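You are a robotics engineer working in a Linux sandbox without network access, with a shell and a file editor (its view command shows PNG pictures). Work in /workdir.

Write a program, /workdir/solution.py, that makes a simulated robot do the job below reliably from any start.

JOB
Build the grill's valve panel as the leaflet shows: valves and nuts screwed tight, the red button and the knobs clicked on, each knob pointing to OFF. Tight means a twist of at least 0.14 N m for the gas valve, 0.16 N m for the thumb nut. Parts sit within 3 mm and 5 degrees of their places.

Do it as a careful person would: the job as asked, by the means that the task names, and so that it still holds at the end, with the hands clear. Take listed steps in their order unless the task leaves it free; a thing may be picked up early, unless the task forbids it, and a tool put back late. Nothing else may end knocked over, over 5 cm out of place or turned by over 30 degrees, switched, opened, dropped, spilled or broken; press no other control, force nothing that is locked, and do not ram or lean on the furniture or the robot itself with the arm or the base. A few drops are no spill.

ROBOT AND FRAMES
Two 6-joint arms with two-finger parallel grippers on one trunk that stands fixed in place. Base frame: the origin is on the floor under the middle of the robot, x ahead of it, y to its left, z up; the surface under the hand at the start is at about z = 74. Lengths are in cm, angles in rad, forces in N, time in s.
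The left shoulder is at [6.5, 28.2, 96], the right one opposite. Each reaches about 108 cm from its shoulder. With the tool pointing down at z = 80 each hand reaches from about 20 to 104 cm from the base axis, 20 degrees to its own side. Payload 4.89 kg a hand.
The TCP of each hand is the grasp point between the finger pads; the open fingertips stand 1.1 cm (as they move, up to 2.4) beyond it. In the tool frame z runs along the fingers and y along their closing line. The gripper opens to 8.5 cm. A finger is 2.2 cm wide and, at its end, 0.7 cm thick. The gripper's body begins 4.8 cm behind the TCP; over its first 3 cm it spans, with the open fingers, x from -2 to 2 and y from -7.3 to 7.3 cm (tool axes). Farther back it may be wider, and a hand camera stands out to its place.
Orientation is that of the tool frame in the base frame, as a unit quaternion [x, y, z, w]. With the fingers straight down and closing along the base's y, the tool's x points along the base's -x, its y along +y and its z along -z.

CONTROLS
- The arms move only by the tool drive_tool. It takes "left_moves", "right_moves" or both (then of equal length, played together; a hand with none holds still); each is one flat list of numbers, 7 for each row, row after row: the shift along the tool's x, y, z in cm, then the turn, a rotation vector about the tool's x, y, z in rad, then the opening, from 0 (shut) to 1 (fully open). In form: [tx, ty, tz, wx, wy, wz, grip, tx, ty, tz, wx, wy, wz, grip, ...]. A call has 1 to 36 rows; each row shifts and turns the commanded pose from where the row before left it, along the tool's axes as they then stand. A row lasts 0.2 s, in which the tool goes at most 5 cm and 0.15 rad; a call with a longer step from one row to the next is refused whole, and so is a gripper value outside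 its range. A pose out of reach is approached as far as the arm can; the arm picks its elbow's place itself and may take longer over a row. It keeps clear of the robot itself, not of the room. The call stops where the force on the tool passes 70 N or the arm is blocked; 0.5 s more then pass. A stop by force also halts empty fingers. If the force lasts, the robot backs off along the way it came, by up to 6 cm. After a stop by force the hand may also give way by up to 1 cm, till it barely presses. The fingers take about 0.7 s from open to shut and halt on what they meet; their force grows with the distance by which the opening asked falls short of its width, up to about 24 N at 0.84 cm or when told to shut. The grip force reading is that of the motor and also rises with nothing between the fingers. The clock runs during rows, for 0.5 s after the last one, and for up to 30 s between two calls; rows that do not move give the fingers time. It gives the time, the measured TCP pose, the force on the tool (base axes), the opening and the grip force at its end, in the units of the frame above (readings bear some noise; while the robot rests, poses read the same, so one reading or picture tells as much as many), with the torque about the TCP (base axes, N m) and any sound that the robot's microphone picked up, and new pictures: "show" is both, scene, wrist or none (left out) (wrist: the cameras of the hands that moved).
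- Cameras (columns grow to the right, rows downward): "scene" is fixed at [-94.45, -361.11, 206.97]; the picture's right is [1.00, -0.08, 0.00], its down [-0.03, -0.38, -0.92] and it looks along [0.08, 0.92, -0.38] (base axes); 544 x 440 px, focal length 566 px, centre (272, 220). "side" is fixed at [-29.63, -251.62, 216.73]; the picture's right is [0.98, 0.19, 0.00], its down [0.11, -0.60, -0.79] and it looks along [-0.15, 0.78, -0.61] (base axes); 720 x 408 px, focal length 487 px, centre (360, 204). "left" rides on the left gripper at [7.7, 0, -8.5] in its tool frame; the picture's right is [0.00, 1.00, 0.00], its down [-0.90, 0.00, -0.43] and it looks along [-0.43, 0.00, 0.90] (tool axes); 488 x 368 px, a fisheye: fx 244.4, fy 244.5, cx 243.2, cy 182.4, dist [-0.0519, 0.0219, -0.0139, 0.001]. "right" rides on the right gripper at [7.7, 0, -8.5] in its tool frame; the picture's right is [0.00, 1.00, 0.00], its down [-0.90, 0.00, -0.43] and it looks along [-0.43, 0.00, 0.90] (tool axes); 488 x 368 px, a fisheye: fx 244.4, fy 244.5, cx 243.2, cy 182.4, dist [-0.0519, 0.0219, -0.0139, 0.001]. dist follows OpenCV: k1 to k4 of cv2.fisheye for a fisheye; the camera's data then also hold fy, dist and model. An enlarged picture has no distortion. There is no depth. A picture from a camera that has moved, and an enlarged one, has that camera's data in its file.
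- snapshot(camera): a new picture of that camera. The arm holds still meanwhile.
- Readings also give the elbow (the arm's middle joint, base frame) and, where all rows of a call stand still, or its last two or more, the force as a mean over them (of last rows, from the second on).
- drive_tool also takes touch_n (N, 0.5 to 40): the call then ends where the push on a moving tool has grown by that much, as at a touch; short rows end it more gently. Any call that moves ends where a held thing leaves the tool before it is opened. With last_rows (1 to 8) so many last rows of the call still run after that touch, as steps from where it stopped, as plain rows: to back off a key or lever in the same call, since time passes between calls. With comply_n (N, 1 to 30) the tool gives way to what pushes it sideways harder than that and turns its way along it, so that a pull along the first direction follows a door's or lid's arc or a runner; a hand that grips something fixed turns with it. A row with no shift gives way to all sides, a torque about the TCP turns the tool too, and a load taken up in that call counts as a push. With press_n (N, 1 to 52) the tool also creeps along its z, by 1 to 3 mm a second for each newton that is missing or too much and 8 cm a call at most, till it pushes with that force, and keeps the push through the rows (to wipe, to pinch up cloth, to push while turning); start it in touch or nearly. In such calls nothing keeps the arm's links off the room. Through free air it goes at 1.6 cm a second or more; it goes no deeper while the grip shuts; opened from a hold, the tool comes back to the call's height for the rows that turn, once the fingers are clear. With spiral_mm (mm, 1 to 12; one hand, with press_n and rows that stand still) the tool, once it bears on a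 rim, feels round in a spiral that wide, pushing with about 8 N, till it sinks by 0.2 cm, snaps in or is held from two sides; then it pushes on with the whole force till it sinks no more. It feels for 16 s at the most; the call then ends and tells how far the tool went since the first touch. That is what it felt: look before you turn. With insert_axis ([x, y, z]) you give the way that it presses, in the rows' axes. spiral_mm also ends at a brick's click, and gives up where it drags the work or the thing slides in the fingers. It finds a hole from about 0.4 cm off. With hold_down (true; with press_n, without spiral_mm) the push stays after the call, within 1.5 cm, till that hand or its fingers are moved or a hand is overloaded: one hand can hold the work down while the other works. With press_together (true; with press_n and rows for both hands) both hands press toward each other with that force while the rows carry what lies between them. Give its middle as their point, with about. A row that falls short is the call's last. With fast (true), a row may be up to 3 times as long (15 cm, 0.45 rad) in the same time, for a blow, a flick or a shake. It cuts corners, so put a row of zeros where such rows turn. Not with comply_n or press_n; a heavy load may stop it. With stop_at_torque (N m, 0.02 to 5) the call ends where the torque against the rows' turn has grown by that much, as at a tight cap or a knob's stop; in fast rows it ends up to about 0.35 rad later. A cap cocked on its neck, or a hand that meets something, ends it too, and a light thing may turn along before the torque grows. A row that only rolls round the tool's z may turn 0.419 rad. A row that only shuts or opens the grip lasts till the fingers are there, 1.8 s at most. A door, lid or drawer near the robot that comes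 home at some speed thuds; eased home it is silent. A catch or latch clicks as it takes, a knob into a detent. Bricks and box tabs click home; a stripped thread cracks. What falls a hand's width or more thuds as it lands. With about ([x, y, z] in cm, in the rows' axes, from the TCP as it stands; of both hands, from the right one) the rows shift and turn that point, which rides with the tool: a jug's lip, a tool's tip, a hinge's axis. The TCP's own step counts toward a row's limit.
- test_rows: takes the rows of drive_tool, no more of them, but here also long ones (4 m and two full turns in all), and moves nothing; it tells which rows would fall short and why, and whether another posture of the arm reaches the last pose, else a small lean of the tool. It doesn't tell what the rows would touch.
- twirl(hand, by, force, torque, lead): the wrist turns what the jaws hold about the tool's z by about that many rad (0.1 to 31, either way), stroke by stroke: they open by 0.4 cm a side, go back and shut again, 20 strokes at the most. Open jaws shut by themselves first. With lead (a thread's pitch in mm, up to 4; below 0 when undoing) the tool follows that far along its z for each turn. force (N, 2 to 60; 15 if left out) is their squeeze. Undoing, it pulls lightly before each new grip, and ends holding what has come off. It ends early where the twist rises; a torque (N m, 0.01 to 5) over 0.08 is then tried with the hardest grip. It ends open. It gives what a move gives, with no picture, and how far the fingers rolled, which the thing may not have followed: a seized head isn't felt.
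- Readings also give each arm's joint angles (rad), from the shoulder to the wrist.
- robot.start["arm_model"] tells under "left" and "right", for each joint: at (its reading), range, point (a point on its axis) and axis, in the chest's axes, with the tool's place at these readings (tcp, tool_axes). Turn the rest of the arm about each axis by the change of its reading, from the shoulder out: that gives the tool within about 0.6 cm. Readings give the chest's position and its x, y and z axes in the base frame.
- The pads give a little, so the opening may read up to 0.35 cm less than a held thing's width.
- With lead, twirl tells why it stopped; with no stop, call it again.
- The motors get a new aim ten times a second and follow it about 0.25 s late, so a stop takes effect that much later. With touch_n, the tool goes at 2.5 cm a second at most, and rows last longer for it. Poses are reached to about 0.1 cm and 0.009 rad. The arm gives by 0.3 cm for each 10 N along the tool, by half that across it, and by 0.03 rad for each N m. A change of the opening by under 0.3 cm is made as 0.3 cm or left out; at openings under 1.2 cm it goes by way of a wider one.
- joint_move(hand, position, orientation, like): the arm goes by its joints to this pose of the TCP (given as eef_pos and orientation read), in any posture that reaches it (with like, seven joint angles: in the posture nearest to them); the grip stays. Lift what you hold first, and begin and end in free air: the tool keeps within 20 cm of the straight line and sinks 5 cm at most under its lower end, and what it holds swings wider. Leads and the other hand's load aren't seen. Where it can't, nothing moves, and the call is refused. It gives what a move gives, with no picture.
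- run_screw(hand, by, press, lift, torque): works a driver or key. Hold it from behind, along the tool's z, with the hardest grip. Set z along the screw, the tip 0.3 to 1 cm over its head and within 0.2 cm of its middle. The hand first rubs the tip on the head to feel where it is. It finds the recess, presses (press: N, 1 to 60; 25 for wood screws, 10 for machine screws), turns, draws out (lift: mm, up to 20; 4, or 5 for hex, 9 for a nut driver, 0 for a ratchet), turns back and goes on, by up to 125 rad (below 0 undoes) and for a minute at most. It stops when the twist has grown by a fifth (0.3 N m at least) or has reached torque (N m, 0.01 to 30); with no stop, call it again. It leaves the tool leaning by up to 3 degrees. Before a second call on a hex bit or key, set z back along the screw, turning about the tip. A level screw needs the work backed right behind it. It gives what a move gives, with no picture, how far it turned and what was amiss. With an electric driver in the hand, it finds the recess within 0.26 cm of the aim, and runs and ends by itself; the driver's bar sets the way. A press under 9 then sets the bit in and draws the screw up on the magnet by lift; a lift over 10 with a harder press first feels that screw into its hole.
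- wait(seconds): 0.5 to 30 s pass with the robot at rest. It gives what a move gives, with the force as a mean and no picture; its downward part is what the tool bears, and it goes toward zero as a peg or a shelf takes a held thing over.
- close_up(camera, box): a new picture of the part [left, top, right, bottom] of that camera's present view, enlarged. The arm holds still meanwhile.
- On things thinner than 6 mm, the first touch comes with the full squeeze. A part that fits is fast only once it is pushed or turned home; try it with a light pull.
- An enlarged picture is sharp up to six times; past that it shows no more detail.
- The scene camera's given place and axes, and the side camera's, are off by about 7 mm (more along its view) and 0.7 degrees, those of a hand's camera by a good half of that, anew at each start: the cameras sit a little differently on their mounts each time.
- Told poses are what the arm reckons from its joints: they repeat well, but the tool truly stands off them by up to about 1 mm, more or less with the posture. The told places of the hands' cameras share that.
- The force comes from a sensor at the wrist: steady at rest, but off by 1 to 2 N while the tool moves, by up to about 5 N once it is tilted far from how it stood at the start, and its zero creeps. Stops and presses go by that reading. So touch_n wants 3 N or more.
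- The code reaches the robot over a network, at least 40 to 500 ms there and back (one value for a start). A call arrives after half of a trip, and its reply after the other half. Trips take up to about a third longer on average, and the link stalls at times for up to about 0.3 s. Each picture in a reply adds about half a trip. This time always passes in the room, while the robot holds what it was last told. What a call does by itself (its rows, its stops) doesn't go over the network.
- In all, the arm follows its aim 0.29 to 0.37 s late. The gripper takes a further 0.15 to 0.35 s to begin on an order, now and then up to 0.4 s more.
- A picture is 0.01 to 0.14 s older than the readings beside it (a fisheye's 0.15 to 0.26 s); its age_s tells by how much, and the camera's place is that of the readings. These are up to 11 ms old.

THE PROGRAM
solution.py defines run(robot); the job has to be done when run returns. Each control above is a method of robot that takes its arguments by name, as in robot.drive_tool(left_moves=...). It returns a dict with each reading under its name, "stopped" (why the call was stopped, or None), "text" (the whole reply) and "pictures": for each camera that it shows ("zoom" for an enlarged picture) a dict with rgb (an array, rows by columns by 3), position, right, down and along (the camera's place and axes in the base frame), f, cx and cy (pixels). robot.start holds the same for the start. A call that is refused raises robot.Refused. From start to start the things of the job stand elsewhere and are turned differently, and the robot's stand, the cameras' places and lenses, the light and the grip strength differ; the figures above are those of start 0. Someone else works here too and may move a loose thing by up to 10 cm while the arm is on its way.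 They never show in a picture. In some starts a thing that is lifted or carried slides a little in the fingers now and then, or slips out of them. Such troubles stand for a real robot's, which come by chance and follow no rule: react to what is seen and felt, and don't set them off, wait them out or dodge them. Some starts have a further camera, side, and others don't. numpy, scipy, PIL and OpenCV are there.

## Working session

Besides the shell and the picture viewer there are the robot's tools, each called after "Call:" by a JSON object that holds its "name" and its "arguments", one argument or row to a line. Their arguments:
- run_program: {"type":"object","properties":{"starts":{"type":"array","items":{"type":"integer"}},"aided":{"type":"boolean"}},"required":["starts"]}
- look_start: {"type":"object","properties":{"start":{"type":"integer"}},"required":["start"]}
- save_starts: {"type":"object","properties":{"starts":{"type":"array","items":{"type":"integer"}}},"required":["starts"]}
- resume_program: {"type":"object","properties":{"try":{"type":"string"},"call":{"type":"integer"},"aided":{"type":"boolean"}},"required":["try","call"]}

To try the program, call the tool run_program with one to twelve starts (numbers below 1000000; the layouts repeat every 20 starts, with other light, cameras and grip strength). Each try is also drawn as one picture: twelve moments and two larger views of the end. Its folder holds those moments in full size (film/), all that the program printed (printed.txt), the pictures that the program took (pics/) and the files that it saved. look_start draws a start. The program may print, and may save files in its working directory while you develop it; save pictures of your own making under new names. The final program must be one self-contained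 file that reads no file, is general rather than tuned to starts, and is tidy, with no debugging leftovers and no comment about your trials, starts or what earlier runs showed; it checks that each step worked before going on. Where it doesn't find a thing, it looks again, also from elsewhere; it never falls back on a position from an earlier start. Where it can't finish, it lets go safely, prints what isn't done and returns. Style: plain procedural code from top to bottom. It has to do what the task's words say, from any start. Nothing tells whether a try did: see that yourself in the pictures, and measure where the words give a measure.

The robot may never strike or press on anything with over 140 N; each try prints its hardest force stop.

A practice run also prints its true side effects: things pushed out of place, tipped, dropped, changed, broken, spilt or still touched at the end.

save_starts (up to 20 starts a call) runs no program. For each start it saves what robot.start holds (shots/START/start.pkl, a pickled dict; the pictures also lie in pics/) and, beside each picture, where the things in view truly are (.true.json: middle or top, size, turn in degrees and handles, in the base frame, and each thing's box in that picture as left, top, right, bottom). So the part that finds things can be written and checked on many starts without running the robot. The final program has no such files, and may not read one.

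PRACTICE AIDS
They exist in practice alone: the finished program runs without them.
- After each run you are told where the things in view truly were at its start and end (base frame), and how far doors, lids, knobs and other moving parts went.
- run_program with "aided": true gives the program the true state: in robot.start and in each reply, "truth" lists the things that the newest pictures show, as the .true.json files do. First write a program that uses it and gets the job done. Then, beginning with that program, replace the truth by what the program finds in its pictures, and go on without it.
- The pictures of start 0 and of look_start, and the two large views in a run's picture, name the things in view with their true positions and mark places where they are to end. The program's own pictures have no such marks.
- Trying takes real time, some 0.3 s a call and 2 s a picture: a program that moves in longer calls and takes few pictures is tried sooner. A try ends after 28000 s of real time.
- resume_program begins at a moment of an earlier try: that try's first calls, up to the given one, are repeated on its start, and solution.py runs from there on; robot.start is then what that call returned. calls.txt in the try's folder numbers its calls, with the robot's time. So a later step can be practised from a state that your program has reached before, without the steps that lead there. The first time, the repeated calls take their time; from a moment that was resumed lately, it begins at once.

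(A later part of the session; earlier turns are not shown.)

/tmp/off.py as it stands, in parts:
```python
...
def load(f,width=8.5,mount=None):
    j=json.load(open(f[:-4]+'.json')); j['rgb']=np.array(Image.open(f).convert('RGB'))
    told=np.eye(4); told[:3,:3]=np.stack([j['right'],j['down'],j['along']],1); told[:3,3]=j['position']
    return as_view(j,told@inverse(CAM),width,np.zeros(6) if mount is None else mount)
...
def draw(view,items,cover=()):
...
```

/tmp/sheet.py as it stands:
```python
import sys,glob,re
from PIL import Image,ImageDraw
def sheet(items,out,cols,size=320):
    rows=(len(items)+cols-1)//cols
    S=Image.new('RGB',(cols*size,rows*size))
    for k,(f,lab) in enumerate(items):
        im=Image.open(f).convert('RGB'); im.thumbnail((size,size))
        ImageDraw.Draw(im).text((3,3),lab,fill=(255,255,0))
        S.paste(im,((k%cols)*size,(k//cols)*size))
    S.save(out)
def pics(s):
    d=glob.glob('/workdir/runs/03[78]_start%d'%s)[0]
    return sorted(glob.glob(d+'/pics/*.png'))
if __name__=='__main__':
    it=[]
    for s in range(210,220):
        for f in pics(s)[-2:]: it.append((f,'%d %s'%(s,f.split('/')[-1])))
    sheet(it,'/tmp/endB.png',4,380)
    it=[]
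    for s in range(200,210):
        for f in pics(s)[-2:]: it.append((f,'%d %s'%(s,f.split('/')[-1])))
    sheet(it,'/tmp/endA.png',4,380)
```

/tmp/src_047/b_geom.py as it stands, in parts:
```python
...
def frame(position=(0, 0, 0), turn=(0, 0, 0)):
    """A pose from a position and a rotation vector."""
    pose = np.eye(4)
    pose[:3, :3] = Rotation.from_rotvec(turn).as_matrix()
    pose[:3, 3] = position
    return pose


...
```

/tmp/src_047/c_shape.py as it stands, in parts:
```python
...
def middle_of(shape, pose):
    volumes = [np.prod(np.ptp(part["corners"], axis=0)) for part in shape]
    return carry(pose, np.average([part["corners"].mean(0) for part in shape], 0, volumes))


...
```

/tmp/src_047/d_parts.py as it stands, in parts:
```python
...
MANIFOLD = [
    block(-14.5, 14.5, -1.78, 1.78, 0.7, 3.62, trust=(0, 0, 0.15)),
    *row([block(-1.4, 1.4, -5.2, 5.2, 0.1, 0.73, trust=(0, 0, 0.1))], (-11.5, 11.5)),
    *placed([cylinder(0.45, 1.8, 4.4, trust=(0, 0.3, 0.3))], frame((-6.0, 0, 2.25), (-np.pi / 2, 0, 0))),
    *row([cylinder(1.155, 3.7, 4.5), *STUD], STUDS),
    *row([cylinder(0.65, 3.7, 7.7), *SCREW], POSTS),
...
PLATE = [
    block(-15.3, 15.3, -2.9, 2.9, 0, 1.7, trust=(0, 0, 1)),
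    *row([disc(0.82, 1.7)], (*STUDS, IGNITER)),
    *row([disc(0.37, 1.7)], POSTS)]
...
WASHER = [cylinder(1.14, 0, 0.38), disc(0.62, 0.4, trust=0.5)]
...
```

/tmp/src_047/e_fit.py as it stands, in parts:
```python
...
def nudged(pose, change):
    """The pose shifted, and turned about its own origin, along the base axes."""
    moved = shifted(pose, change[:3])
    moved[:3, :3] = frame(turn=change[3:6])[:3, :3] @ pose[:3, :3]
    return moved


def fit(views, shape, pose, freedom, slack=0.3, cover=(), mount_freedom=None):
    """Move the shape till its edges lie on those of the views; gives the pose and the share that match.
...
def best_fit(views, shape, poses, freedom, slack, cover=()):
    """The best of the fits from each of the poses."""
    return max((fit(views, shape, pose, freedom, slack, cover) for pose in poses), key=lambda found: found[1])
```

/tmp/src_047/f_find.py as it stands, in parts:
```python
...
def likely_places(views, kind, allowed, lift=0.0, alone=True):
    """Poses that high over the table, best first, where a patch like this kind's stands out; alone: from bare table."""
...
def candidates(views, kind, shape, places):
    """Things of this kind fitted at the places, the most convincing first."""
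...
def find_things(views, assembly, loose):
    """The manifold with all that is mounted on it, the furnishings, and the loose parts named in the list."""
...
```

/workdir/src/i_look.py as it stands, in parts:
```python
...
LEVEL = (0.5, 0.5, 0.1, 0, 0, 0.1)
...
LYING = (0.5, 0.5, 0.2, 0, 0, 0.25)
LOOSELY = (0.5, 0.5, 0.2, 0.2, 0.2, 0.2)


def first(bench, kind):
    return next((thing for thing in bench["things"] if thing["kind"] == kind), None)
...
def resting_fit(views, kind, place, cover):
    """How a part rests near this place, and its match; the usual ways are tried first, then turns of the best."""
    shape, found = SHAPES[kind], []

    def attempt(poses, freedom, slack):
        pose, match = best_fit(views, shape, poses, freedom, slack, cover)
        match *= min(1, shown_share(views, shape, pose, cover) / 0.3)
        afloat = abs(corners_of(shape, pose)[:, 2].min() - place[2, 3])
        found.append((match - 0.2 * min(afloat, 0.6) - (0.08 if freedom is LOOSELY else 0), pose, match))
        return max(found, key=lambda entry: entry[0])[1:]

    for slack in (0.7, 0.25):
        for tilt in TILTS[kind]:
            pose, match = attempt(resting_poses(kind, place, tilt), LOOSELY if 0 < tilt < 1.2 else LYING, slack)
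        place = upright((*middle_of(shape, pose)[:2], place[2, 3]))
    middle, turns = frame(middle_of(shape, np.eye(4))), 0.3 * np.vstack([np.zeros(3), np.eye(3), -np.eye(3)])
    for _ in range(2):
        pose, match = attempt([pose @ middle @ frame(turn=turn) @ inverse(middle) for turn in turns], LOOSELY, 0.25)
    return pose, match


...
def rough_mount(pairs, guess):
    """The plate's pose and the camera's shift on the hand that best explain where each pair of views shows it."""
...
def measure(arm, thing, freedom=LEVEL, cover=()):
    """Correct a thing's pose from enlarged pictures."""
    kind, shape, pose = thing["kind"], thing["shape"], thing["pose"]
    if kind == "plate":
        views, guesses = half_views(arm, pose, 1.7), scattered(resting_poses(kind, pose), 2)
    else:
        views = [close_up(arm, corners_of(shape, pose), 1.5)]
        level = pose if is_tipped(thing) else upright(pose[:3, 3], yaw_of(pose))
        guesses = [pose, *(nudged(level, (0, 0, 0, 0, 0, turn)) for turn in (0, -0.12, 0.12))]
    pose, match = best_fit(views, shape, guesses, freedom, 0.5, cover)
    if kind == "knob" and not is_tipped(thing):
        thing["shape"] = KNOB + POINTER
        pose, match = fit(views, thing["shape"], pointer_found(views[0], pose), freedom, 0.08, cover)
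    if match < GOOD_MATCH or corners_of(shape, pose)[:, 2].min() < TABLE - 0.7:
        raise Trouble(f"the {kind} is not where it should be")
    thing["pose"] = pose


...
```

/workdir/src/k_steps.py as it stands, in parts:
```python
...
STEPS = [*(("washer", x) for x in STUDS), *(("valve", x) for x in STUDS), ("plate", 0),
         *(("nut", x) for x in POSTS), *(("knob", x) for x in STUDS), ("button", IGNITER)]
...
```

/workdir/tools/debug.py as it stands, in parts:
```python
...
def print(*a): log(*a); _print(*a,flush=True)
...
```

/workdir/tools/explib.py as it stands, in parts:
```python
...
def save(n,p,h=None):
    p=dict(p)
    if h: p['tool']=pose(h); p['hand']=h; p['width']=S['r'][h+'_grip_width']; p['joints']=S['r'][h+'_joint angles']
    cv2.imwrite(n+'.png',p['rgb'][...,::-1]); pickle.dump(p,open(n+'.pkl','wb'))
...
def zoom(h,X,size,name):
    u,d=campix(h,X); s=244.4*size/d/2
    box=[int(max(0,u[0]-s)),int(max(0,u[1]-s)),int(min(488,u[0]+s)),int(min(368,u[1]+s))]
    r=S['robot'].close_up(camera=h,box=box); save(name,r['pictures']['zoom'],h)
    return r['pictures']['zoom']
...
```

Call:
{"name": "run_program", "arguments": {
  "starts": [510,511,512,513,514,515,516,517,518,519,525,527]
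}}

```text
start 510: the program ran to its end; ended at 1721 s after 432 calls; force stops 0; side effects: none; picture: runs/047_start510/film.png
truly, at the start (base frame, cm): gas manifold middle [41.8, -2.4, 78.7], turned -86.0 degrees; sealing washer middle [34.4, 22.2, 76.2], turned -102.0 degrees; sealing washer middle [40.1, 21.0, 76.2], turned -102.0 degrees; sealing washer middle [45.8, 19.7, 76.2], turned -102.0 degrees; fascia plate middle [29.7, -8.0, 74.8], turned -84.0 degrees; gas valve middle [60.0, 24.5, 75.3], turned -36.0 degrees; gas valve middle [26.9, 11.9, 75.3], turned -91.0 degrees; gas valve middle [25.5, 20.1, 75.3], turned -18.0 degrees; thumb nut middle [46.0, -37.4, 74.7], turned -72.0 degrees; thumb nut middle [64.1, -39.1, 74.7], turned 149.0 degrees; control knob middle [53.8, -22.6, 75.2], turned -96.0 degrees; control knob middle [58.5, -34.4, 75.2], turned -14.0 degrees; control knob middle [26.8, -27.7, 75.2], turned -30.0 degrees; spark button middle [34.1, -37.5, 74.9], turned 178.0 degrees; leaflet middle [69.2, -3.1, 87.3], turned -88.0 degrees; peg board middle [40.1, 21.0, 75.3], turned -102.0 degrees
truly, at the end (base frame, cm): gas manifold middle [41.6, -2.4, 78.7], turned -88.0 degrees; sealing washer middle [41.4, 0.0, 78.8], turned -107.0 degrees; sealing washer middle [41.7, -6.3, 78.8], turned -138.0 degrees; fascia plate middle [41.6, -2.4, 81.2], turned -88.0 degrees; gas valve middle [41.2, 6.4, 81.4], turned 7.0 degrees; gas valve middle [41.7, -6.4, 81.4], turned 5.0 degrees; gas valve middle [41.5, 0.0, 81.4], turned -88.0 degrees; thumb nut middle [41.0, 11.2, 82.8], turned -134.0 degrees; thumb nut middle [42.2, -16.0, 82.8], turned 179.0 degrees; control knob middle [41.7, -6.4, 83.6], turned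 -87.0 degrees; control knob middle [41.2, 6.4, 83.6], turned -87.0 degrees; control knob middle [41.5, 0.0, 83.6], turned -88.0 degrees; spark button middle [42.0, -11.8, 83.3], turned 119.0 degrees; wire trivet middle [50.0, 54.3, 75.5], turned -90.0 degrees; blueberry dish middle [31.0, 54.8, 76.6], turned -90.0 degrees; leaflet middle [71.4, 83.5, 87.3], turned -90.0 degrees
Trying again: the valve is not where it should be.
The panel is built.

start 511: the program ran to its end; ended at 1403 s after 369 calls; force stops 0; side effects: none; picture: runs/047_start511/film.png
truly, at the start (base frame, cm): gas manifold middle [61.3, 5.0, 78.7], turned -99.0 degrees; sealing washer middle [59.5, 27.5, 76.2], turned -85.0 degrees; sealing washer middle [65.3, 28.0, 76.2], turned -85.0 degrees; sealing washer middle [71.1, 28.6, 76.2], turned -85.0 degrees; fascia plate middle [49.1, 6.1, 74.8], turned -90.0 degrees; gas valve middle [48.0, 29.2, 75.3], turned -136.0 degrees; gas valve middle [49.0, 37.7, 75.3], turned 72.0 degrees; gas valve middle [42.6, 16.1, 75.3], turned 29.0 degrees; thumb nut middle [78.4, -11.8, 74.7], turned -8.0 degrees; thumb nut middle [73.1, -21.1, 74.7], turned 70.0 degrees; control knob middle [69.9, -13.8, 75.2], turned -95.0 degrees; control knob middle [41.7, -1.0, 75.2], turned -170.0 degrees; control knob middle [63.9, -25.7, 75.2], turned -33.0 degrees; spark button middle [52.4, -16.1, 74.9], turned 140.0 degrees; peg board middle [65.3, 28.0, 75.3], turned -85.0 degrees; leaflet middle [87.1, 15.0, 87.3], turned -95.0 degrees
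truly, at the end (base frame, cm): gas manifold middle [61.1, 5.1, 78.7], turned -103.0 degrees; sealing washer middle [61.7, 7.4, 78.8], turned -87.0 degrees; sealing washer middle [60.2, 1.2, 78.8], turned -66.0 degrees; sealing washer middle [63.1, 13.6, 78.8], turned -38.0 degrees; fascia plate middle [61.2, 5.1, 81.2], turned -103.0 degrees; gas valve middle [60.3, 1.2, 81.4], turned 170.0 degrees; gas valve middle [63.1, 13.6, 81.4], turned 110.0 degrees; gas valve middle [61.7, 7.4, 81.4], turned -158.0 degrees; thumb nut middle [58.2, -8.2, 82.8], turned -70.0 degrees; thumb nut middle [64.1, 18.3, 82.8], turned 34.0 degrees; control knob middle [61.7, 7.4, 83.6], turned -103.0 degrees; control knob middle [60.3, 1.2, 83.6], turned -103.0 degrees; control knob middle [63.1, 13.6, 83.6], turned -102.0 degrees; spark button middle [59.1, -4.1, 83.3], turned -179.0 degrees; blueberry dish middle [51.0, 64.8, 76.6], turned -90.0 degrees; wire trivet middle [70.0, 64.3, 75.5], turned -90.0 degrees
The panel is built.

start 512: the program ran to its end; ended at 1585 s after 388 calls; force stops 0; side effects: none; picture: runs/047_start512/film.png
truly, at the start (base frame, cm): gas manifold middle [63.0, 10.0, 78.7], turned -90.0 degrees; sealing washer middle [46.3, 28.7, 76.2], turned -90.0 degrees; sealing washer middle [52.1, 28.8, 76.2], turned -90.0 degrees; sealing washer middle [57.9, 28.8, 76.2], turned -90.0 degrees; fascia plate middle [46.3, 8.3, 74.8], turned -86.0 degrees; gas valve middle [57.8, 42.2, 75.3], turned -179.0 degrees; gas valve middle [67.4, 41.0, 75.3], turned 89.0 degrees; gas valve middle [49.3, 36.5, 75.3], turned -145.0 degrees; thumb nut middle [50.0, -10.5, 74.7], turned -89.0 degrees; thumb nut middle [60.8, -7.8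, 74.7], turned 105.0 degrees; control knob middle [73.2, -12.8, 75.2], turned 68.0 degrees; control knob middle [72.7, 5.2, 75.2], turned -52.0 degrees; control knob middle [75.9, -20.6, 75.2], turned 145.0 degrees; spark button middle [53.3, 6.2, 74.9], turned 83.0 degrees; peg board middle [52.1, 28.8, 75.3], turned -90.0 degrees; leaflet middle [86.8, 18.3, 87.3], turned -91.0 degrees
truly, at the end (base frame, cm): gas manifold middle [62.8, 10.1, 78.7], turned -97.0 degrees; sealing washer middle [63.1, 12.5, 78.8], turned -104.0 degrees; sealing washer middle [63.8, 18.8, 78.8], turned -164.0 degrees; sealing washer middle [62.3, 6.1, 78.8], turned -42.0 degrees; fascia plate middle [62.8, 10.0, 81.2], turned -97.0 degrees; gas valve middle [63.9, 18.8, 81.4], turned 58.0 degrees; gas valve middle [62.4, 6.1, 81.4], turned 115.0 degrees; gas valve middle [63.1, 12.5, 81.4], turned 87.0 degrees; thumb nut middle [64.4, 23.6, 82.8], turned -131.0 degrees; thumb nut middle [61.2, -3.4, 82.8], turned 1.0 degrees; control knob middle [62.4, 6.1, 83.6], turned -97.0 degrees; control knob middle [63.9, 18.8, 83.6], turned -96.0 degrees; control knob middle [63.1, 12.5, 83.6], turned -97.0 degrees; spark button middle [61.7, 0.7, 83.3], turned 134.0 degrees; blueberry dish middle [51.0, 69.8, 76.6], turned -90.0 degrees; wire trivet middle [70.0, 69.3, 75.5], turned -90.0 degrees
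The panel is built.

start 513: the program ran to its end; ended at 1436 s after 370 calls; force stops 0; side effects: none; picture: runs/047_start513/film.png
truly, at the start (base frame, cm): gas manifold middle [58.1, -1.7, 78.7], turned -90.0 degrees; sealing washer middle [54.0, 21.4, 76.2], turned -80.0 degrees; sealing washer middle [59.7, 22.5, 76.2], turned -80.0 degrees; sealing washer middle [65.4, 23.5, 76.2], turned -80.0 degrees; fascia plate middle [41.1, 3.1, 74.8], turned -94.0 degrees; gas valve middle [50.0, 35.6, 75.3], turned -59.0 degrees; gas valve middle [60.0, 31.2, 75.3], turned -109.0 degrees; gas valve middle [41.8, 33.2, 75.3], turned -91.0 degrees; thumb nut middle [39.8, -18.1, 74.7], turned -8.0 degrees; thumb nut middle [50.8, -29.8, 74.7], turned -1.0 degrees; control knob middle [68.7, -6.6, 75.2], turned 116.0 degrees; control knob middle [42.3, -28.8, 75.2], turned -163.0 degrees; control knob middle [46.1, -18.2, 75.2], turned 59.0 degrees; spark button middle [52.6, -25.0, 74.9], turned 28.0 degrees; peg board middle [59.7, 22.5, 75.3], turned -80.0 degrees
truly, at the end (base frame, cm): gas manifold middle [57.9, -1.7, 78.7], turned -94.0 degrees; sealing washer middle [57.6, -5.6, 78.8], turned -113.0 degrees; sealing washer middle [58.5, 7.0, 78.8], turned -47.0 degrees; sealing washer middle [58.0, 0.7, 78.8], turned -77.0 degrees; fascia plate middle [57.9, -1.6, 81.2], turned -94.0 degrees; gas valve middle [58.5, 7.1, 81.4], turned -62.0 degrees; gas valve middle [58.0, 0.7, 81.4], turned 29.0 degrees; gas valve middle [57.6, -5.7, 81.4], turned -61.0 degrees; thumb nut middle [58.9, 11.9, 82.8], turned -24.0 degrees; thumb nut middle [56.8, -15.2, 82.8], turned -35.0 degrees; control knob middle [57.6, -5.7, 83.6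], turned -94.0 degrees; control knob middle [58.0, 0.7, 83.6], turned -94.0 degrees; control knob middle [58.5, 7.1, 83.6], turned -94.0 degrees; spark button middle [57.2, -11.0, 83.3], turned 62.0 degrees; blueberry dish middle [46.0, 59.8, 76.6], turned -90.0 degrees; wire trivet middle [65.0, 59.3, 75.5], turned -90.0 degrees
The panel is built.

start 514: the program ran to its end; ended at 1629 s after 431 calls; force stops 0; side effects: none; picture: runs/047_start514/film.png
truly, at the start (base frame, cm): gas manifold middle [57.7, -10.8, 78.7], turned -84.0 degrees; sealing washer middle [42.7, 11.0, 76.2], turned -90.0 degrees; sealing washer middle [48.5, 11.1, 76.2], turned -90.0 degrees; sealing washer middle [54.3, 11.1, 76.2], turned -90.0 degrees; fascia plate middle [41.0, -8.7, 74.8], turned -95.0 degrees; gas valve middle [61.2, 18.5, 75.3], turned -104.0 degrees; gas valve middle [59.6, 32.8, 75.3], turned -90.0 degrees; gas valve middle [41.1, 21.0, 75.3], turned 46.0 degrees; thumb nut middle [49.4, -36.6, 74.7], turned -146.0 degrees; thumb nut middle [65.9, -33.5, 74.7], turned 76.0 degrees; control knob middle [45.0, -41.5, 75.2], turned -179.0 degrees; control knob middle [59.4, -39.2, 75.2], turned 55.0 degrees; control knob middle [37.2, -28.6, 75.2], turned 24.0 degrees; spark button middle [53.1, -41.7, 74.9], turned -68.0 degrees; peg board middle [48.5, 11.1, 75.3], turned -90.0 degrees; leaflet middle [80.6, -6.0, 87.3], turned -92.0 degrees
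truly, at the end (base frame, cm): gas manifold middle [57.6, -10.8, 78.7], turned -88.0 degrees; fascia plate middle [57.6, -10.7, 81.2], turned -88.0 degrees; gas valve middle [57.6, -8.4, 81.4], turned -85.0 degrees; gas valve middle [57.3, -2.0, 81.4], turned -115.0 degrees; gas valve middle [57.8, -14.8, 81.4], turned 4.0 degrees; thumb nut middle [57.2, 2.8, 82.8], turned -170.0 degrees; thumb nut middle [58.1, -24.4, 82.8], turned 52.0 degrees; control knob middle [57.8, -14.8, 83.6], turned -88.0 degrees; control knob middle [57.3, -2.0, 83.6], turned -88.0 degrees; control knob middle [57.6, -8.4, 83.6], turned -88.0 degrees; spark button middle [58.0, -20.2, 83.3], turned -11.0 degrees; wire trivet middle [60.0, 49.3, 75.5], turned -90.0 degrees; blueberry dish middle [41.0, 49.8, 76.6], turned -90.0 degrees; dough round middle [43.0, 72.9, 75.8], turned 25.0 degrees; dough round middle [35.6, 72.9, 75.8], turned -44.0 degrees; dough round middle [43.0, 80.5, 75.8], turned 2.0 degrees
Trying again: the fingers did not get the knob.
The panel is built.

start 515: the program ran to its end; ended at 1581 s after 396 calls; force stops 0; side effects: none; picture: runs/047_start515/film.png
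truly, at the start (base frame, cm): gas manifold middle [48.0, -10.0, 78.7], turned -90.0 degrees; sealing washer middle [43.8, 12.7, 76.2], turned -97.0 degrees; sealing washer middle [49.5, 12.0, 76.2], turned -97.0 degrees; sealing washer middle [55.3, 11.3, 76.2], turned -97.0 degrees; fascia plate middle [32.7, -19.1, 74.8], turned 96.0 degrees; gas valve middle [32.1, 2.5, 75.3], turned 31.0 degrees; gas valve middle [57.6, 27.9, 75.3], turned -109.0 degrees; gas valve middle [34.3, 13.9, 75.3], turned 86.0 degrees; thumb nut middle [56.8, -28.7, 74.7], turned -72.0 degrees; thumb nut middle [32.3, -39.8, 74.7], turned 88.0 degrees; control knob middle [51.1, -32.4, 75.2], turned 160.0 degrees; control knob middle [42.9, -42.1, 75.2], turned -25.0 degrees; control knob middle [60.9, -39.3, 75.2], turned -95.0 degrees; spark button middle [40.7, -32.5, 74.9], turned -119.0 degrees; peg board middle [49.5, 12.0, 75.3], turned -97.0 degrees; leaflet middle [73.9, -9.6, 87.3], turned -91.0 degrees
truly, at the end (base frame, cm): gas manifold middle [47.9, -9.9, 78.7], turned -91.0 degrees; sealing washer middle [47.8, -13.9, 78.8], turned -165.0 degrees; sealing washer middle [48.0, -1.1, 78.8], turned -41.0 degrees; sealing washer middle [47.9, -7.5, 78.8], turned -93.0 degrees; fascia plate middle [47.9, -9.9, 81.2], turned -92.0 degrees; gas valve middle [47.8, -13.9, 81.4], turned 60.0 degrees; gas valve middle [48.1, -1.1, 81.4], turned -120.0 degrees; gas valve middle [47.9, -7.5, 81.4], turned 31.0 degrees; thumb nut middle [48.2, 3.7, 82.8], turned -104.0 degrees; thumb nut middle [47.6, -23.5, 82.8], turned 55.0 degrees; control knob middle [47.8, -13.9, 83.6], turned -92.0 degrees; control knob middle [47.9, -7.5, 83.6], turned -91.0 degrees; control knob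 middle [48.1, -1.1, 83.6], turned -91.0 degrees; spark button middle [47.7, -19.3, 83.3], turned -81.0 degrees; wire trivet middle [55.0, 49.3, 75.5], turned -90.0 degrees; blueberry dish middle [36.0, 49.8, 76.6], turned -90.0 degrees
The panel is built.

start 516: the program ran to its end; ended at 1673 s after 449 calls; force stops 0; side effects: none; picture: runs/047_start516/film.png
truly, at the start (base frame, cm): gas manifold middle [60.6, -10.2, 78.7], turned -89.0 degrees; sealing washer middle [59.5, 12.8, 76.2], turned -82.0 degrees; sealing washer middle [65.3, 13.6, 76.2], turned -82.0 degrees; sealing washer middle [71.0, 14.4, 76.2], turned -82.0 degrees; fascia plate middle [49.6, -9.7, 74.8], turned -93.0 degrees; gas valve middle [46.0, 14.5, 75.3], turned -10.0 degrees; gas valve middle [70.5, 2.8, 75.3], turned -52.0 degrees; gas valve middle [60.2, 26.2, 75.3], turned -5.0 degrees; thumb nut middle [42.0, -6.8, 74.7], turned 164.0 degrees; thumb nut middle [63.2, -41.9, 74.7], turned -152.0 degrees; control knob middle [68.2, -31.1, 75.2], turned -12.0 degrees; control knob middle [57.9, -36.1, 75.2], turned 145.0 degrees; control knob middle [52.2, -44.3, 75.2], turned 102.0 degrees; spark button middle [53.5, -28.6, 74.9], turned -126.0 degrees; peg board middle [65.3, 13.6, 75.3], turned -82.0 degrees; leaflet middle [88.5, -4.8, 87.3], turned -99.0 degrees
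truly, at the end (base frame, cm): gas manifold middle [60.4, -10.3, 78.7], turned -91.0 degrees; fascia plate middle [60.4, -10.2, 81.2], turned -91.0 degrees; gas valve middle [60.4, -7.9, 81.4], turned 31.0 degrees; gas valve middle [60.6, -1.5, 81.4], turned 63.0 degrees; gas valve middle [60.3, -14.3, 81.4], turned 2.0 degrees; thumb nut middle [60.7, 3.3, 82.8], turned 139.0 degrees; thumb nut middle [60.1, -23.9, 82.8], turned 175.0 degrees; control knob middle [60.6, -1.5, 83.6], turned -90.0 degrees; control knob middle [60.3, -14.3, 83.6], turned -91.0 degrees; control knob middle [60.4, -7.9, 83.6], turned -91.0 degrees; spark button middle [60.2, -19.7, 83.3], turned -79.0 degrees; blueberry dish middle [51.0, 49.8, 76.6], turned -90.0 degrees; dough round middle [53.0, 72.9, 75.8], turned 25.0 degrees; dough round middle [45.6, 72.9, 75.8], turned -44.0 degrees; wire trivet middle [70.0, 49.3, 75.5], turned -90.0 degrees; dough round middle [53.0, 80.5, 75.8], turned 2.0 degrees
Trying again: the fingers met something on their way to the plate.
Trying again: the nut slipped out of the fingers.
The panel is built.

start 517: the program ran to its end; ended at 1701 s after 433 calls; force stops 0; side effects: none; picture: runs/047_start517/film.png
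truly, at the start (base frame, cm): gas manifold middle [54.5, 2.2, 78.7], turned 87.0 degrees; sealing washer middle [45.8, 22.5, 76.2], turned -93.0 degrees; sealing washer middle [51.6, 22.2, 76.2], turned -93.0 degrees; sealing washer middle [57.4, 21.9, 76.2], turned -93.0 degrees; fascia plate middle [41.2, 0.3, 74.8], turned -98.0 degrees; gas valve middle [47.8, 32.0, 75.3], turned -154.0 degrees; gas valve middle [34.2, 20.1, 75.3], turned -143.0 degrees; gas valve middle [58.8, 29.8, 75.3], turned 51.0 degrees; thumb nut middle [44.1, -20.9, 74.7], turned 112.0 degrees; thumb nut middle [33.9, -28.8, 74.7], turned 2.0 degrees; control knob middle [55.1, -19.1, 75.2], turned 129.0 degrees; control knob middle [45.0, -27.6, 75.2], turned 34.0 degrees; control knob middle [65.8, -28.1, 75.2], turned -151.0 degrees; spark button middle [64.7, -22.7, 74.9], turned 173.0 degrees; peg board middle [51.6, 22.2, 75.3], turned -93.0 degrees; leaflet middle [76.6, 4.6, 87.3], turned -85.0 degrees
truly, at the end (base frame, cm): gas manifold middle [54.4, 2.3, 78.7], turned 86.0 degrees; fascia plate middle [54.4, 2.3, 81.2], turned 86.0 degrees; gas valve middle [54.7, 6.3, 81.4], turned 119.0 degrees; gas valve middle [54.3, -0.1, 81.4], turned 30.0 degrees; gas valve middle [53.9, -6.5, 81.4], turned 87.0 degrees; thumb nut middle [55.3, 15.8, 82.8], turned 75.0 degrees; thumb nut middle [53.5, -11.3, 82.8], turned -45.0 degrees; control knob middle [54.7, 6.3, 83.6], turned 86.0 degrees; control knob middle [54.3, -0.1, 83.6], turned 87.0 degrees; control knob middle [53.9, -6.5, 83.6], turned 86.0 degrees; spark button middle [55.0, 11.7, 83.3], turned -137.0 degrees; wire trivet middle [60.0, 59.3, 75.5], turned -90.0 degrees; blueberry dish middle [41.0, 59.8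, 76.6], turned -90.0 degrees; dough round middle [43.0, 82.9, 75.8], turned 25.0 degrees; dough round middle [35.6, 82.9, 75.8], turned -44.0 degrees; dough round middle [43.0, 90.5, 75.8], turned 2.0 degrees
Trying again: the fingers did not get the nut.
The panel is built.

start 518: the program ran to its end; ended at 1505 s after 395 calls; force stops 0; side effects: none; picture: runs/047_start518/film.png
truly, at the start (base frame, cm): gas manifold middle [53.1, -8.7, 78.7], turned -92.0 degrees; sealing washer middle [34.3, 11.5, 76.2], turned -95.0 degrees; sealing washer middle [40.1, 11.0, 76.2], turned -95.0 degrees; sealing washer middle [45.9, 10.5, 76.2], turned -95.0 degrees; fascia plate middle [40.2, -11.1, 74.8], turned -82.0 degrees; gas valve middle [45.5, 32.5, 75.3], turned 3.0 degrees; gas valve middle [64.8, 24.9, 75.3], turned -140.0 degrees; gas valve middle [49.2, 18.2, 75.3], turned 84.0 degrees; thumb nut middle [41.4, -30.0, 74.7], turned -162.0 degrees; thumb nut middle [62.0, -13.1, 74.7], turned 132.0 degrees; control knob middle [58.8, -34.6, 75.2], turned -139.0 degrees; control knob middle [46.4, -41.5, 75.2], turned -77.0 degrees; control knob middle [38.3, -36.4, 75.2], turned 57.0 degrees; spark button middle [51.7, -46.1, 74.9], turned -150.0 degrees; peg board middle [40.1, 11.0, 75.3], turned -95.0 degrees; leaflet middle [78.7, -2.1, 87.3], turned -99.0 degrees
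truly, at the end (base frame, cm): gas manifold middle [52.9, -8.5, 78.7], turned -95.0 degrees; sealing washer middle [53.1, -6.1, 78.8], turned -102.0 degrees; sealing washer middle [53.7, 0.2, 78.8], turned -44.0 degrees; sealing washer middle [52.5, -12.5, 78.8], turned -1.0 degrees; fascia plate middle [52.9, -8.5, 81.2], turned -95.0 degrees; gas valve middle [52.5, -12.5, 81.4], turned -63.0 degrees; gas valve middle [53.7, 0.3, 81.4], turned -61.0 degrees; gas valve middle [53.1, -6.1, 81.4], turned 27.0 degrees; thumb nut middle [54.1, 5.1, 82.8], turned 152.0 degrees; thumb nut middle [51.6, -22.0, 82.8], turned 77.0 degrees; control knob middle [53.7, 0.3, 83.6], turned -96.0 degrees; control knob middle [52.5, -12.5, 83.6], turned -95.0 degrees; control knob middle [53.1, -6.1, 83.6], turned -96.0 degrees; spark button middle [52.0, -17.9, 83.3], turned -15.0 degrees; wire trivet middle [60.0, 49.3, 75.5], turned -90.0 degrees; blueberry dish middle [41.0, 49.8, 76.6], turned -90.0 degrees
The panel is built.

start 519: the program ran to its end; ended at 1797 s after 436 calls; force stops 0; side effects: none; picture: runs/047_start519/film.png
truly, at the start (base frame, cm): gas manifold middle [58.7, -9.7, 78.7], turned -83.0 degrees; sealing washer middle [50.1, 10.8, 76.2], turned -74.0 degrees; sealing washer middle [55.7, 12.4, 76.2], turned -74.0 degrees; sealing washer middle [61.3, 13.9, 76.2], turned -74.0 degrees; fascia plate middle [44.3, -11.7, 74.8], turned -93.0 degrees; gas valve middle [40.1, 12.6, 75.3], turned 69.0 degrees; gas valve middle [36.7, 2.3, 75.3], turned -113.0 degrees; gas valve middle [51.5, 22.8, 75.3], turned -88.0 degrees; thumb nut middle [43.0, -37.8, 74.7], turned -26.0 degrees; thumb nut middle [72.3, -34.0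, 74.7], turned 148.0 degrees; control knob middle [38.7, -32.2, 75.2], turned 64.0 degrees; control knob middle [48.8, -40.0, 75.2], turned 150.0 degrees; control knob middle [66.5, -32.1, 75.2], turned 98.0 degrees; spark button middle [68.6, -15.7, 74.9], turned 61.0 degrees; peg board middle [55.7, 12.4, 75.3], turned -74.0 degrees; leaflet middle [81.8, -6.3, 87.3], turned -92.0 degrees
truly, at the end (base frame, cm): gas manifold middle [58.5, -9.6, 78.7], turned -86.0 degrees; sealing washer middle [58.8, -13.6, 78.8], turned -168.0 degrees; sealing washer middle [57.9, -0.8, 78.8], turned -98.0 degrees; sealing washer middle [58.3, -7.3, 78.8], turned -77.0 degrees; fascia plate middle [58.5, -9.6, 81.2], turned -86.0 degrees; gas valve middle [57.9, -0.8, 81.4], turned 6.0 degrees; gas valve middle [58.4, -7.2, 81.4], turned 35.0 degrees; gas valve middle [58.8, -13.6, 81.4], turned -53.0 degrees; thumb nut middle [57.6, 3.9, 82.8], turned -49.0 degrees; thumb nut middle [59.4, -23.2, 82.8], turned 129.0 degrees; control knob middle [57.9, -0.8, 83.6], turned -87.0 degrees; control knob middle [58.8, -13.6, 83.6], turned -86.0 degrees; control knob middle [58.4, -7.2, 83.6], turned -86.0 degrees; spark button middle [59.2, -19.0, 83.3], turned -4.0 degrees; blueberry dish middle [46.0, 49.8, 76.6], turned -90.0 degrees; wire trivet middle [65.0, 49.3, 75.5], turned -90.0 degrees
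Trying again: the fingers did not get the knob.
The panel is built.

start 525: the program ran to its end; ended at 1531 s after 423 calls; force stops 0; side effects: none; picture: runs/047_start525/film.png
truly, at the start (base frame, cm): gas manifold middle [56.3, 4.2, 78.7], turned -76.0 degrees; sealing washer middle [37.8, 27.3, 76.2], turned -92.0 degrees; sealing washer middle [43.6, 27.1, 76.2], turned -92.0 degrees; sealing washer middle [49.4, 26.9, 76.2], turned -92.0 degrees; fascia plate middle [38.7, 6.4, 74.8], turned -80.0 degrees; gas valve middle [59.7, 42.0, 75.3], turned 68.0 degrees; gas valve middle [39.2, 34.5, 75.3], turned 35.0 degrees; gas valve middle [56.4, 34.3, 75.3], turned 78.0 degrees; thumb nut middle [39.8, -30.2, 74.7], turned -12.0 degrees; thumb nut middle [70.7, -18.7, 74.7], turned 61.0 degrees; control knob middle [43.6, -22.8, 75.2], turned 129.0 degrees; control knob middle [43.2, -14.9, 75.2], turned 174.0 degrees; control knob middle [37.6, -20.0, 75.2], turned 87.0 degrees; spark button middle [51.3, -25.6, 74.9], turned 74.0 degrees; peg board middle [43.6, 27.1, 75.3], turned -92.0 degrees; leaflet middle [81.1, 7.8, 87.3], turned -93.0 degrees
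truly, at the end (base frame, cm): gas manifold middle [56.0, 4.3, 78.7], turned -80.0 degrees; sealing washer middle [55.6, 6.6, 78.8], turned -55.0 degrees; sealing washer middle [54.5, 12.9, 78.8], turned -105.0 degrees; sealing washer middle [56.7, 0.4, 78.8], turned -140.0 degrees; fascia plate middle [56.0, 4.2, 81.2], turned -80.0 degrees; gas valve middle [55.6, 6.7, 81.4], turned -77.0 degrees; gas valve middle [54.5, 13.0, 81.4], turned -137.0 degrees; gas valve middle [56.7, 0.4, 81.4], turned 73.0 degrees; thumb nut middle [53.7, 17.7, 82.8], turned -119.0 degrees; thumb nut middle [58.3, -9.1, 82.8], turned 13.0 degrees; control knob middle [55.6, 6.7, 83.6], turned -80.0 degrees; control knob middle [56.7, 0.4, 83.6], turned -81.0 degrees; control knob middle [54.5, 13.0, 83.6], turned -80.0 degrees; spark button middle [57.6, -5.0, 83.3], turned 31.0 degrees; wire trivet middle [60.0, 64.3, 75.5], turned -90.0 degrees; blueberry dish middle [41.0, 64.8, 76.6], turned -90.0 degrees
Trying again: the washer is not where it should be.
The panel is built.

start 527: the program ran to its end; ended at 1595 s after 424 calls; force stops 0; side effects: none; picture: runs/047_start527/film.png
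truly, at the start (base frame, cm): gas manifold middle [48.0, -1.2, 78.7], turned -86.0 degrees; sealing washer middle [40.9, 19.3, 76.2], turned -88.0 degrees; sealing washer middle [46.7, 19.5, 76.2], turned -88.0 degrees; sealing washer middle [52.5, 19.7, 76.2], turned -88.0 degrees; fascia plate middle [25.2, 7.3, 74.8], turned -94.0 degrees; gas valve middle [52.8, 40.2, 75.3], turned 53.0 degrees; gas valve middle [43.1, 33.9, 75.3], turned 138.0 degrees; gas valve middle [49.4, 48.7, 75.3], turned -92.0 degrees; thumb nut middle [27.3, -24.5, 74.7], turned -46.0 degrees; thumb nut middle [59.0, -27.8, 74.7], turned -140.0 degrees; control knob middle [35.1, -4.8, 75.2], turned 35.0 degrees; control knob middle [35.3, -12.8, 75.2], turned -133.0 degrees; control knob middle [51.6, -23.7, 75.2], turned 67.0 degrees; spark button middle [44.4, -21.0, 74.9], turned -56.0 degrees; leaflet middle [70.1, -2.1, 87.3], turned -81.0 degrees; peg board middle [46.7, 19.5, 75.3], turned -88.0 degrees
truly, at the end (base frame, cm): gas manifold middle [47.7, -1.2, 78.7], turned -88.0 degrees; sealing washer middle [47.9, -5.1, 78.8], turned 173.0 degrees; fascia plate middle [47.7, -1.1, 81.2], turned -88.0 degrees; gas valve middle [47.6, 1.2, 81.4], turned 96.0 degrees; gas valve middle [47.8, -5.2, 81.4], turned 67.0 degrees; gas valve middle [47.3, 7.6, 81.4], turned -54.0 degrees; thumb nut middle [47.1, 12.4, 82.8], turned -68.0 degrees; thumb nut middle [48.2, -14.8, 82.8], turned -164.0 degrees; control knob middle [47.8, -5.2, 83.6], turned -87.0 degrees; control knob middle [47.6, 1.2, 83.6], turned -88.0 degrees; control knob middle [47.3, 7.6, 83.6], turned -88.0 degrees; spark button middle [48.0, -10.6, 83.3], turned -143.0 degrees; wire trivet middle [50.0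, 64.3, 75.5], turned -90.0 degrees; blueberry dish middle [31.0, 64.8, 76.6], turned -90.0 degrees
Trying again: the valve slipped out of the fingers.
The panel is built.
```

```bash
cd /workdir && cat > /tmp/retry.py <<'E'
import sys; sys.path.insert(0,'/tmp')
from sheet import sheet
import glob
it=[]
for d in sys.argv[1:]:
    p=sorted(glob.glob('/workdir/runs/%s/pics/*.png'%d))
    names=[f.split('/')[-1][:-4] for f in p]
    for k in range(20,len(p)):
        if 'left' in names[k] and 'zoom' in names[k-1]:
            nxt=[f for f in p[k+8:k+14]]
            it+=[(f,d[-3:]+' '+f.split('/')[-1][:-4]) for f in (p[k-1],p[k+2],p[k+6],nxt[1])]
sheet(it,'/tmp/a.png',4,380)
E
python /tmp/retry.py 047_start510 047_start514 047_start516 047_start525
```

```text
(no output)
```

View /tmp/a.png

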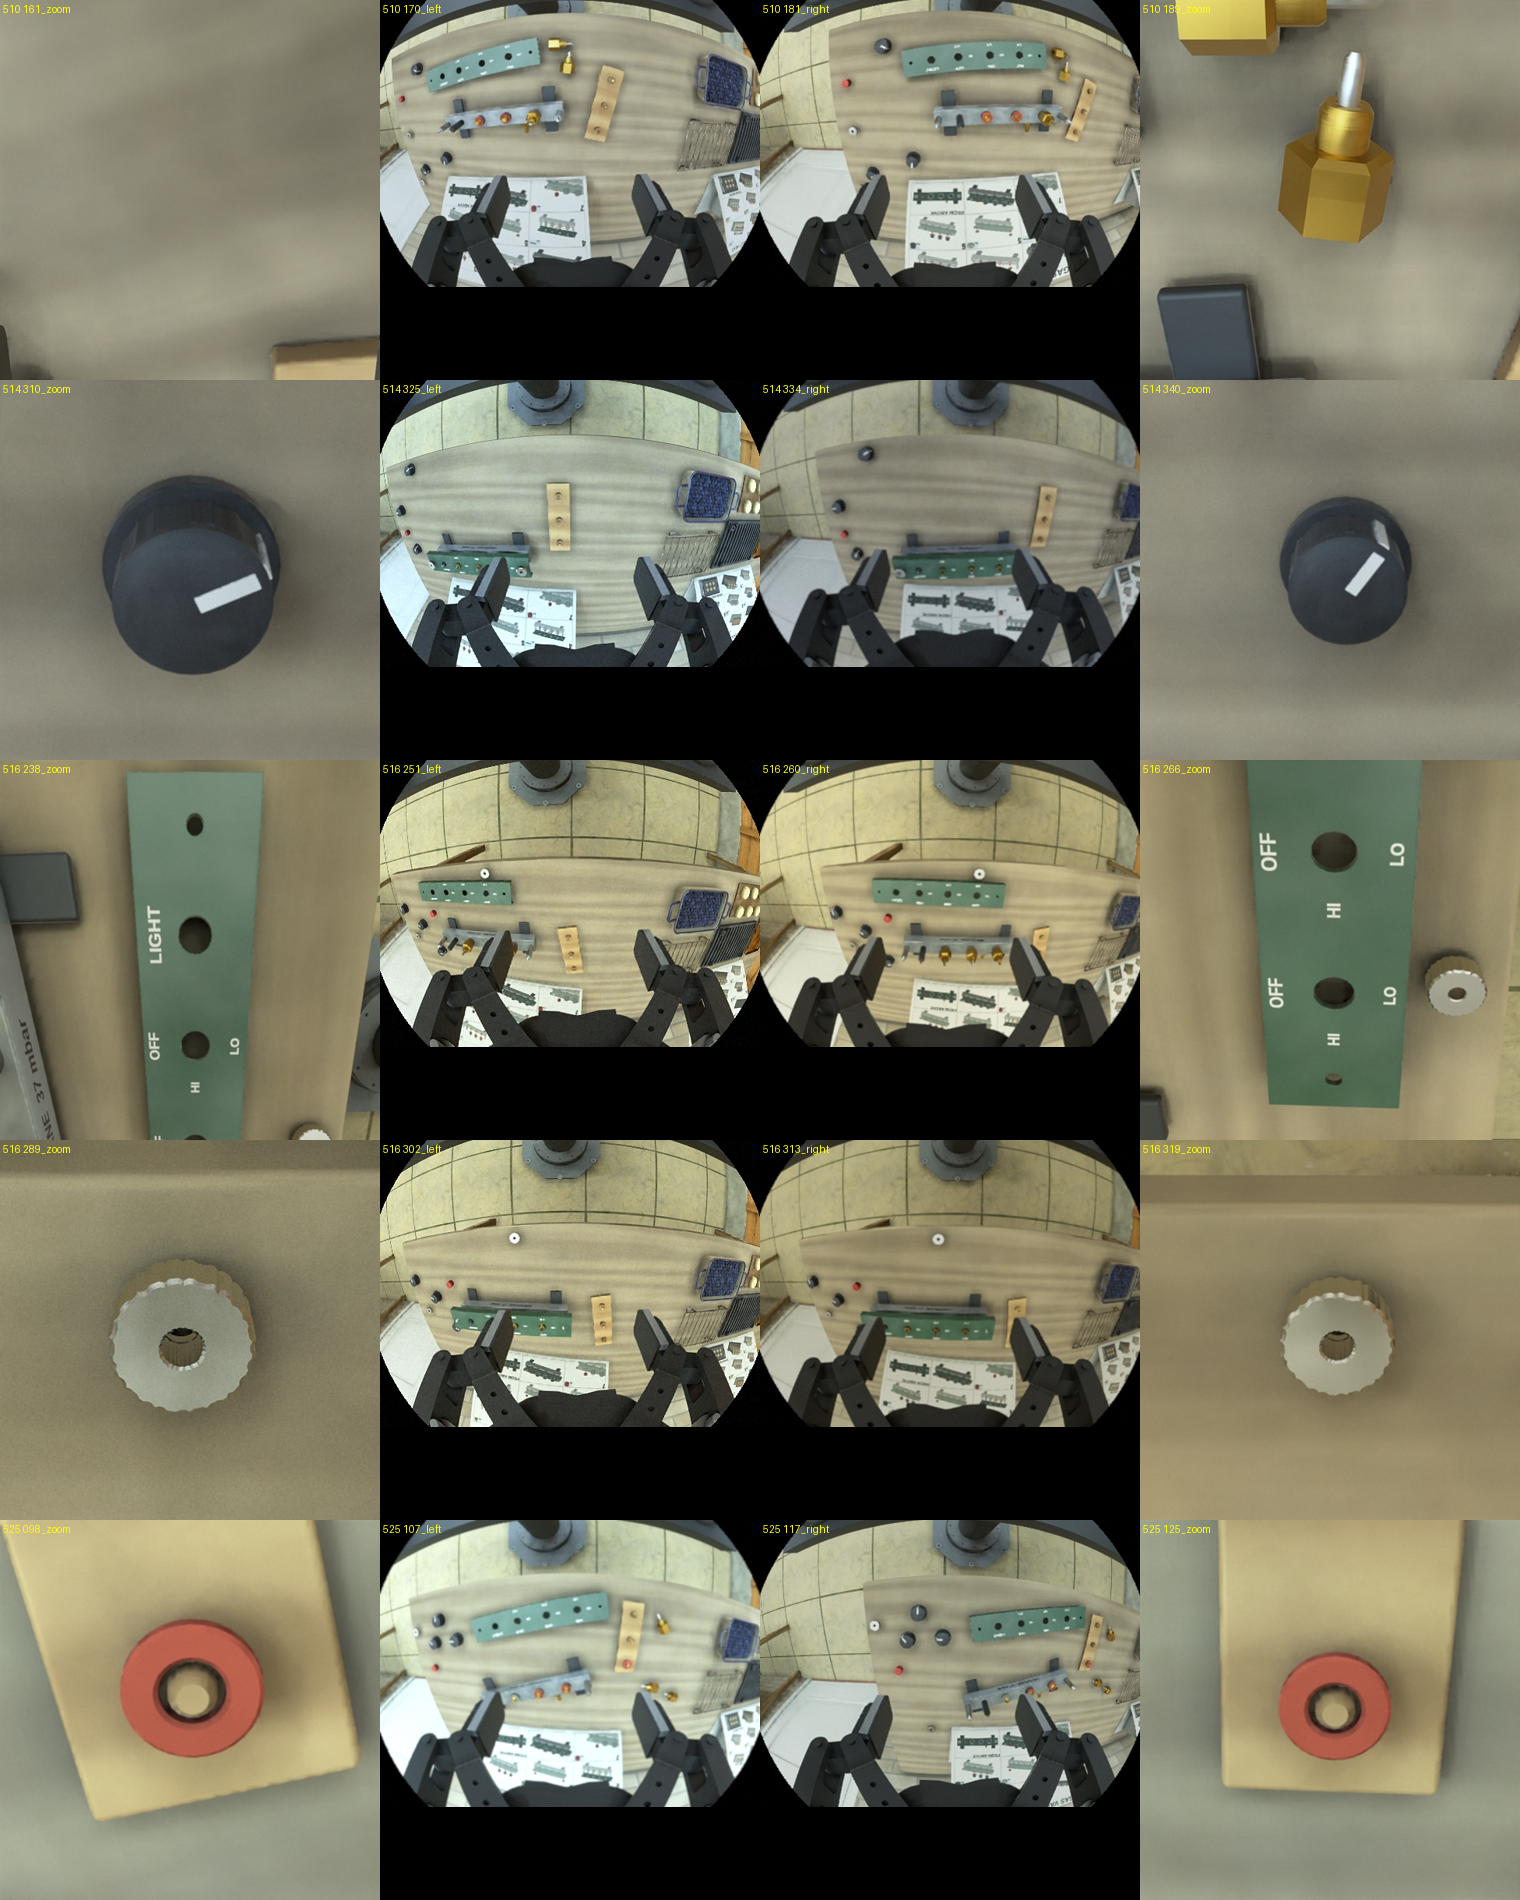

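```bash
cd /workdir && cat > /tmp/w.py <<'E'
exec(open('/tmp/off.py').read())
def calib(d):
    P=[f for f in sorted(glob.glob(d+'/pics/*.png')) if 'zoom' not in f and '/000_' not in f]
    Z=sorted(glob.glob(d+'/pics/*zoom.png'))
    M={'right':np.zeros(6),'left':np.zeros(6)}
    V=[load(f,8.5,M['left' if 'left' in f else 'right']) for f in P[:8]]
    pose=candidates(V,'plate',PLATE,likely_places(V,'plate',True)[:3])[0]['pose']
    for side,fs in (('right',Z[:8]),('left',Z[8:16])):
        vs=[load(f,8.5,M[side]) for f in fs]
        pose,M[side][:3]=rough_mount([vs[2*i:2*i+2] for i in range(4)],pose)
        pose,m=fit(vs,PLATE,pose,(1,1,.15,0,0,.1),0.5,mount_freedom=(.4,.4,.4,.01,.01,.01))
    return V,M,Z
if __name__=='__main__':
    d='/workdir/runs/047_start525'
    V,M,Z=calib(d); print(M)
    th=find_things(V,MANIFOLD,[k for k,_ in STEPS])
    W=[t for t in th if t['kind']=='washer']
    for t in W: print(t['pose'][:3,3],t['match'])
    v=load(d+'/pics/098_zoom.png',5.3,M['left']); t=max(W,key=lambda t:t['pose'][0,3])
    ims=[draw(v,[(WASHER,t['pose'])])]
    for sl in (0.5,0.25):
        p,m=fit([v],WASHER,t['pose'],LEVEL,sl); print(p[:3,3],m); ims.append(draw(v,[(WASHER,p)]))
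    Image.fromarray(np.hstack(ims)).save('/tmp/a.png')
E
python /tmp/w.py
```

```text
{'right': array([-0.52, -0.03, -0.13,  0.  ,  0.01, -0.  ]), 'left': array([ 0.2 ,  0.05,  0.43, -0.  , -0.01,  0.01])}
[43.38 27.17 75.99] 0.7193006862217208
[37.88 26.99 75.92] 0.651545358699601
[49.76 26.66 75.97] 0.6345989357405881
[49.86 26.76 75.94] 0.24662947861516174
[49.85 26.66 75.96] 0.2489230472039129
```

View /tmp/a.png

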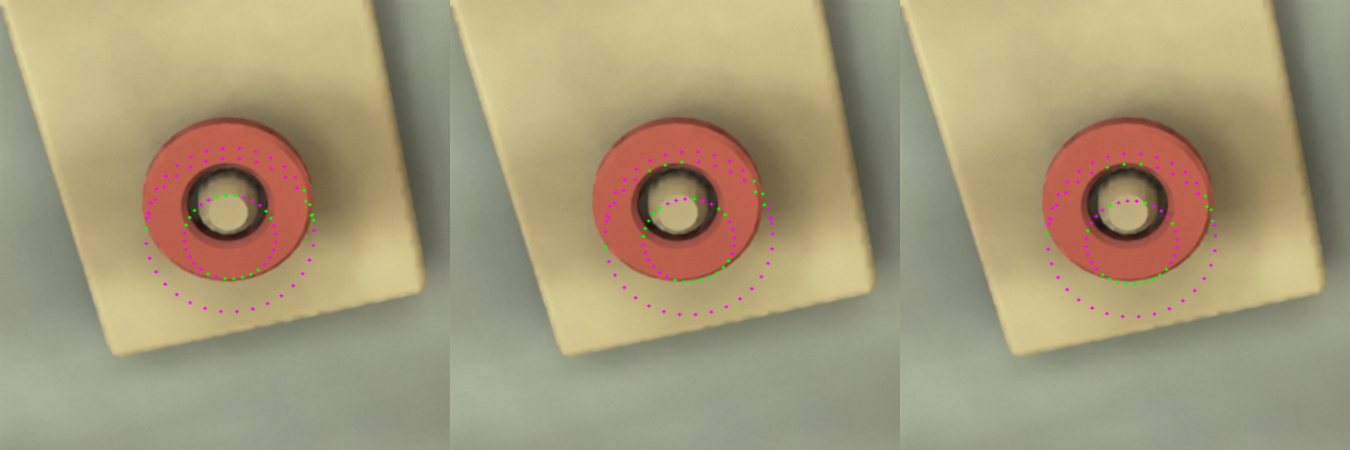

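```bash
cd /workdir && python - <<'E'
def sub(f,a,b):
    s=open(f).read(); assert s.count(a)==1,(f,a,s.count(a)); open(f,'w').write(s.replace(a,b))
sub('src/i_look.py','''LOOSELY = (0.5, 0.5, 0.2, 0.2, 0.2, 0.2)
''','''LOOSELY = (0.5, 0.5, 0.2, 0.2, 0.2, 0.2)
# No step, and one step each way along three axes.
STAR = np.vstack([np.zeros(3), np.eye(3), -np.eye(3)])
''')
sub('src/i_look.py','''    middle, turns = frame(middle_of(shape, np.eye(4))), 0.3 * np.vstack([np.zeros(3), np.eye(3), -np.eye(3)])
''','''    middle, turns = frame(middle_of(shape, np.eye(4))), 0.3 * STAR
''')
sub('src/i_look.py','''nudged(level, (0, 0, 0, 0, 0, turn)) for turn in (0, -0.12, 0.12))]''','''nudged(level, (x, y, 0, 0, 0, turn)) for x, y, turn in STAR * (0.5, 0.5, 0.12))]''')
E
cat > /tmp/w2.py <<'E'
import sys; sys.path.insert(0,'/tmp')
from w import *
from sheet import sheet
d='/workdir/runs/047_start525'
V,M,Z=calib(d)
t=max([t for t in find_things(V,MANIFOLD,[k for k,_ in STEPS]) if t['kind']=='washer'],key=lambda t:t['pose'][0,3])
v=load(d+'/pics/098_zoom.png',5.3,M['left'])
p,m=best_fit([v],WASHER,[nudged(t['pose'],(x,y,0,0,0,r)) for x,y,r in STAR*(.5,.5,.12)],LEVEL,.5); print(p[:3,3],m)
it=[]
for s in (510,514,516,517,527):
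    Z=sorted(glob.glob('/workdir/runs/047_start%d/pics/*zoom.png'%s))
    it+=[(f,'%d %s'%(s,f.split('/')[-1])) for f in (Z[29],Z[30],Z[-2],Z[-1])]
sheet(it,'/tmp/a.png',4,340)
E
python /tmp/w2.py
```

```text
[49.32 26.76 75.94] 0.8090469823723718
```

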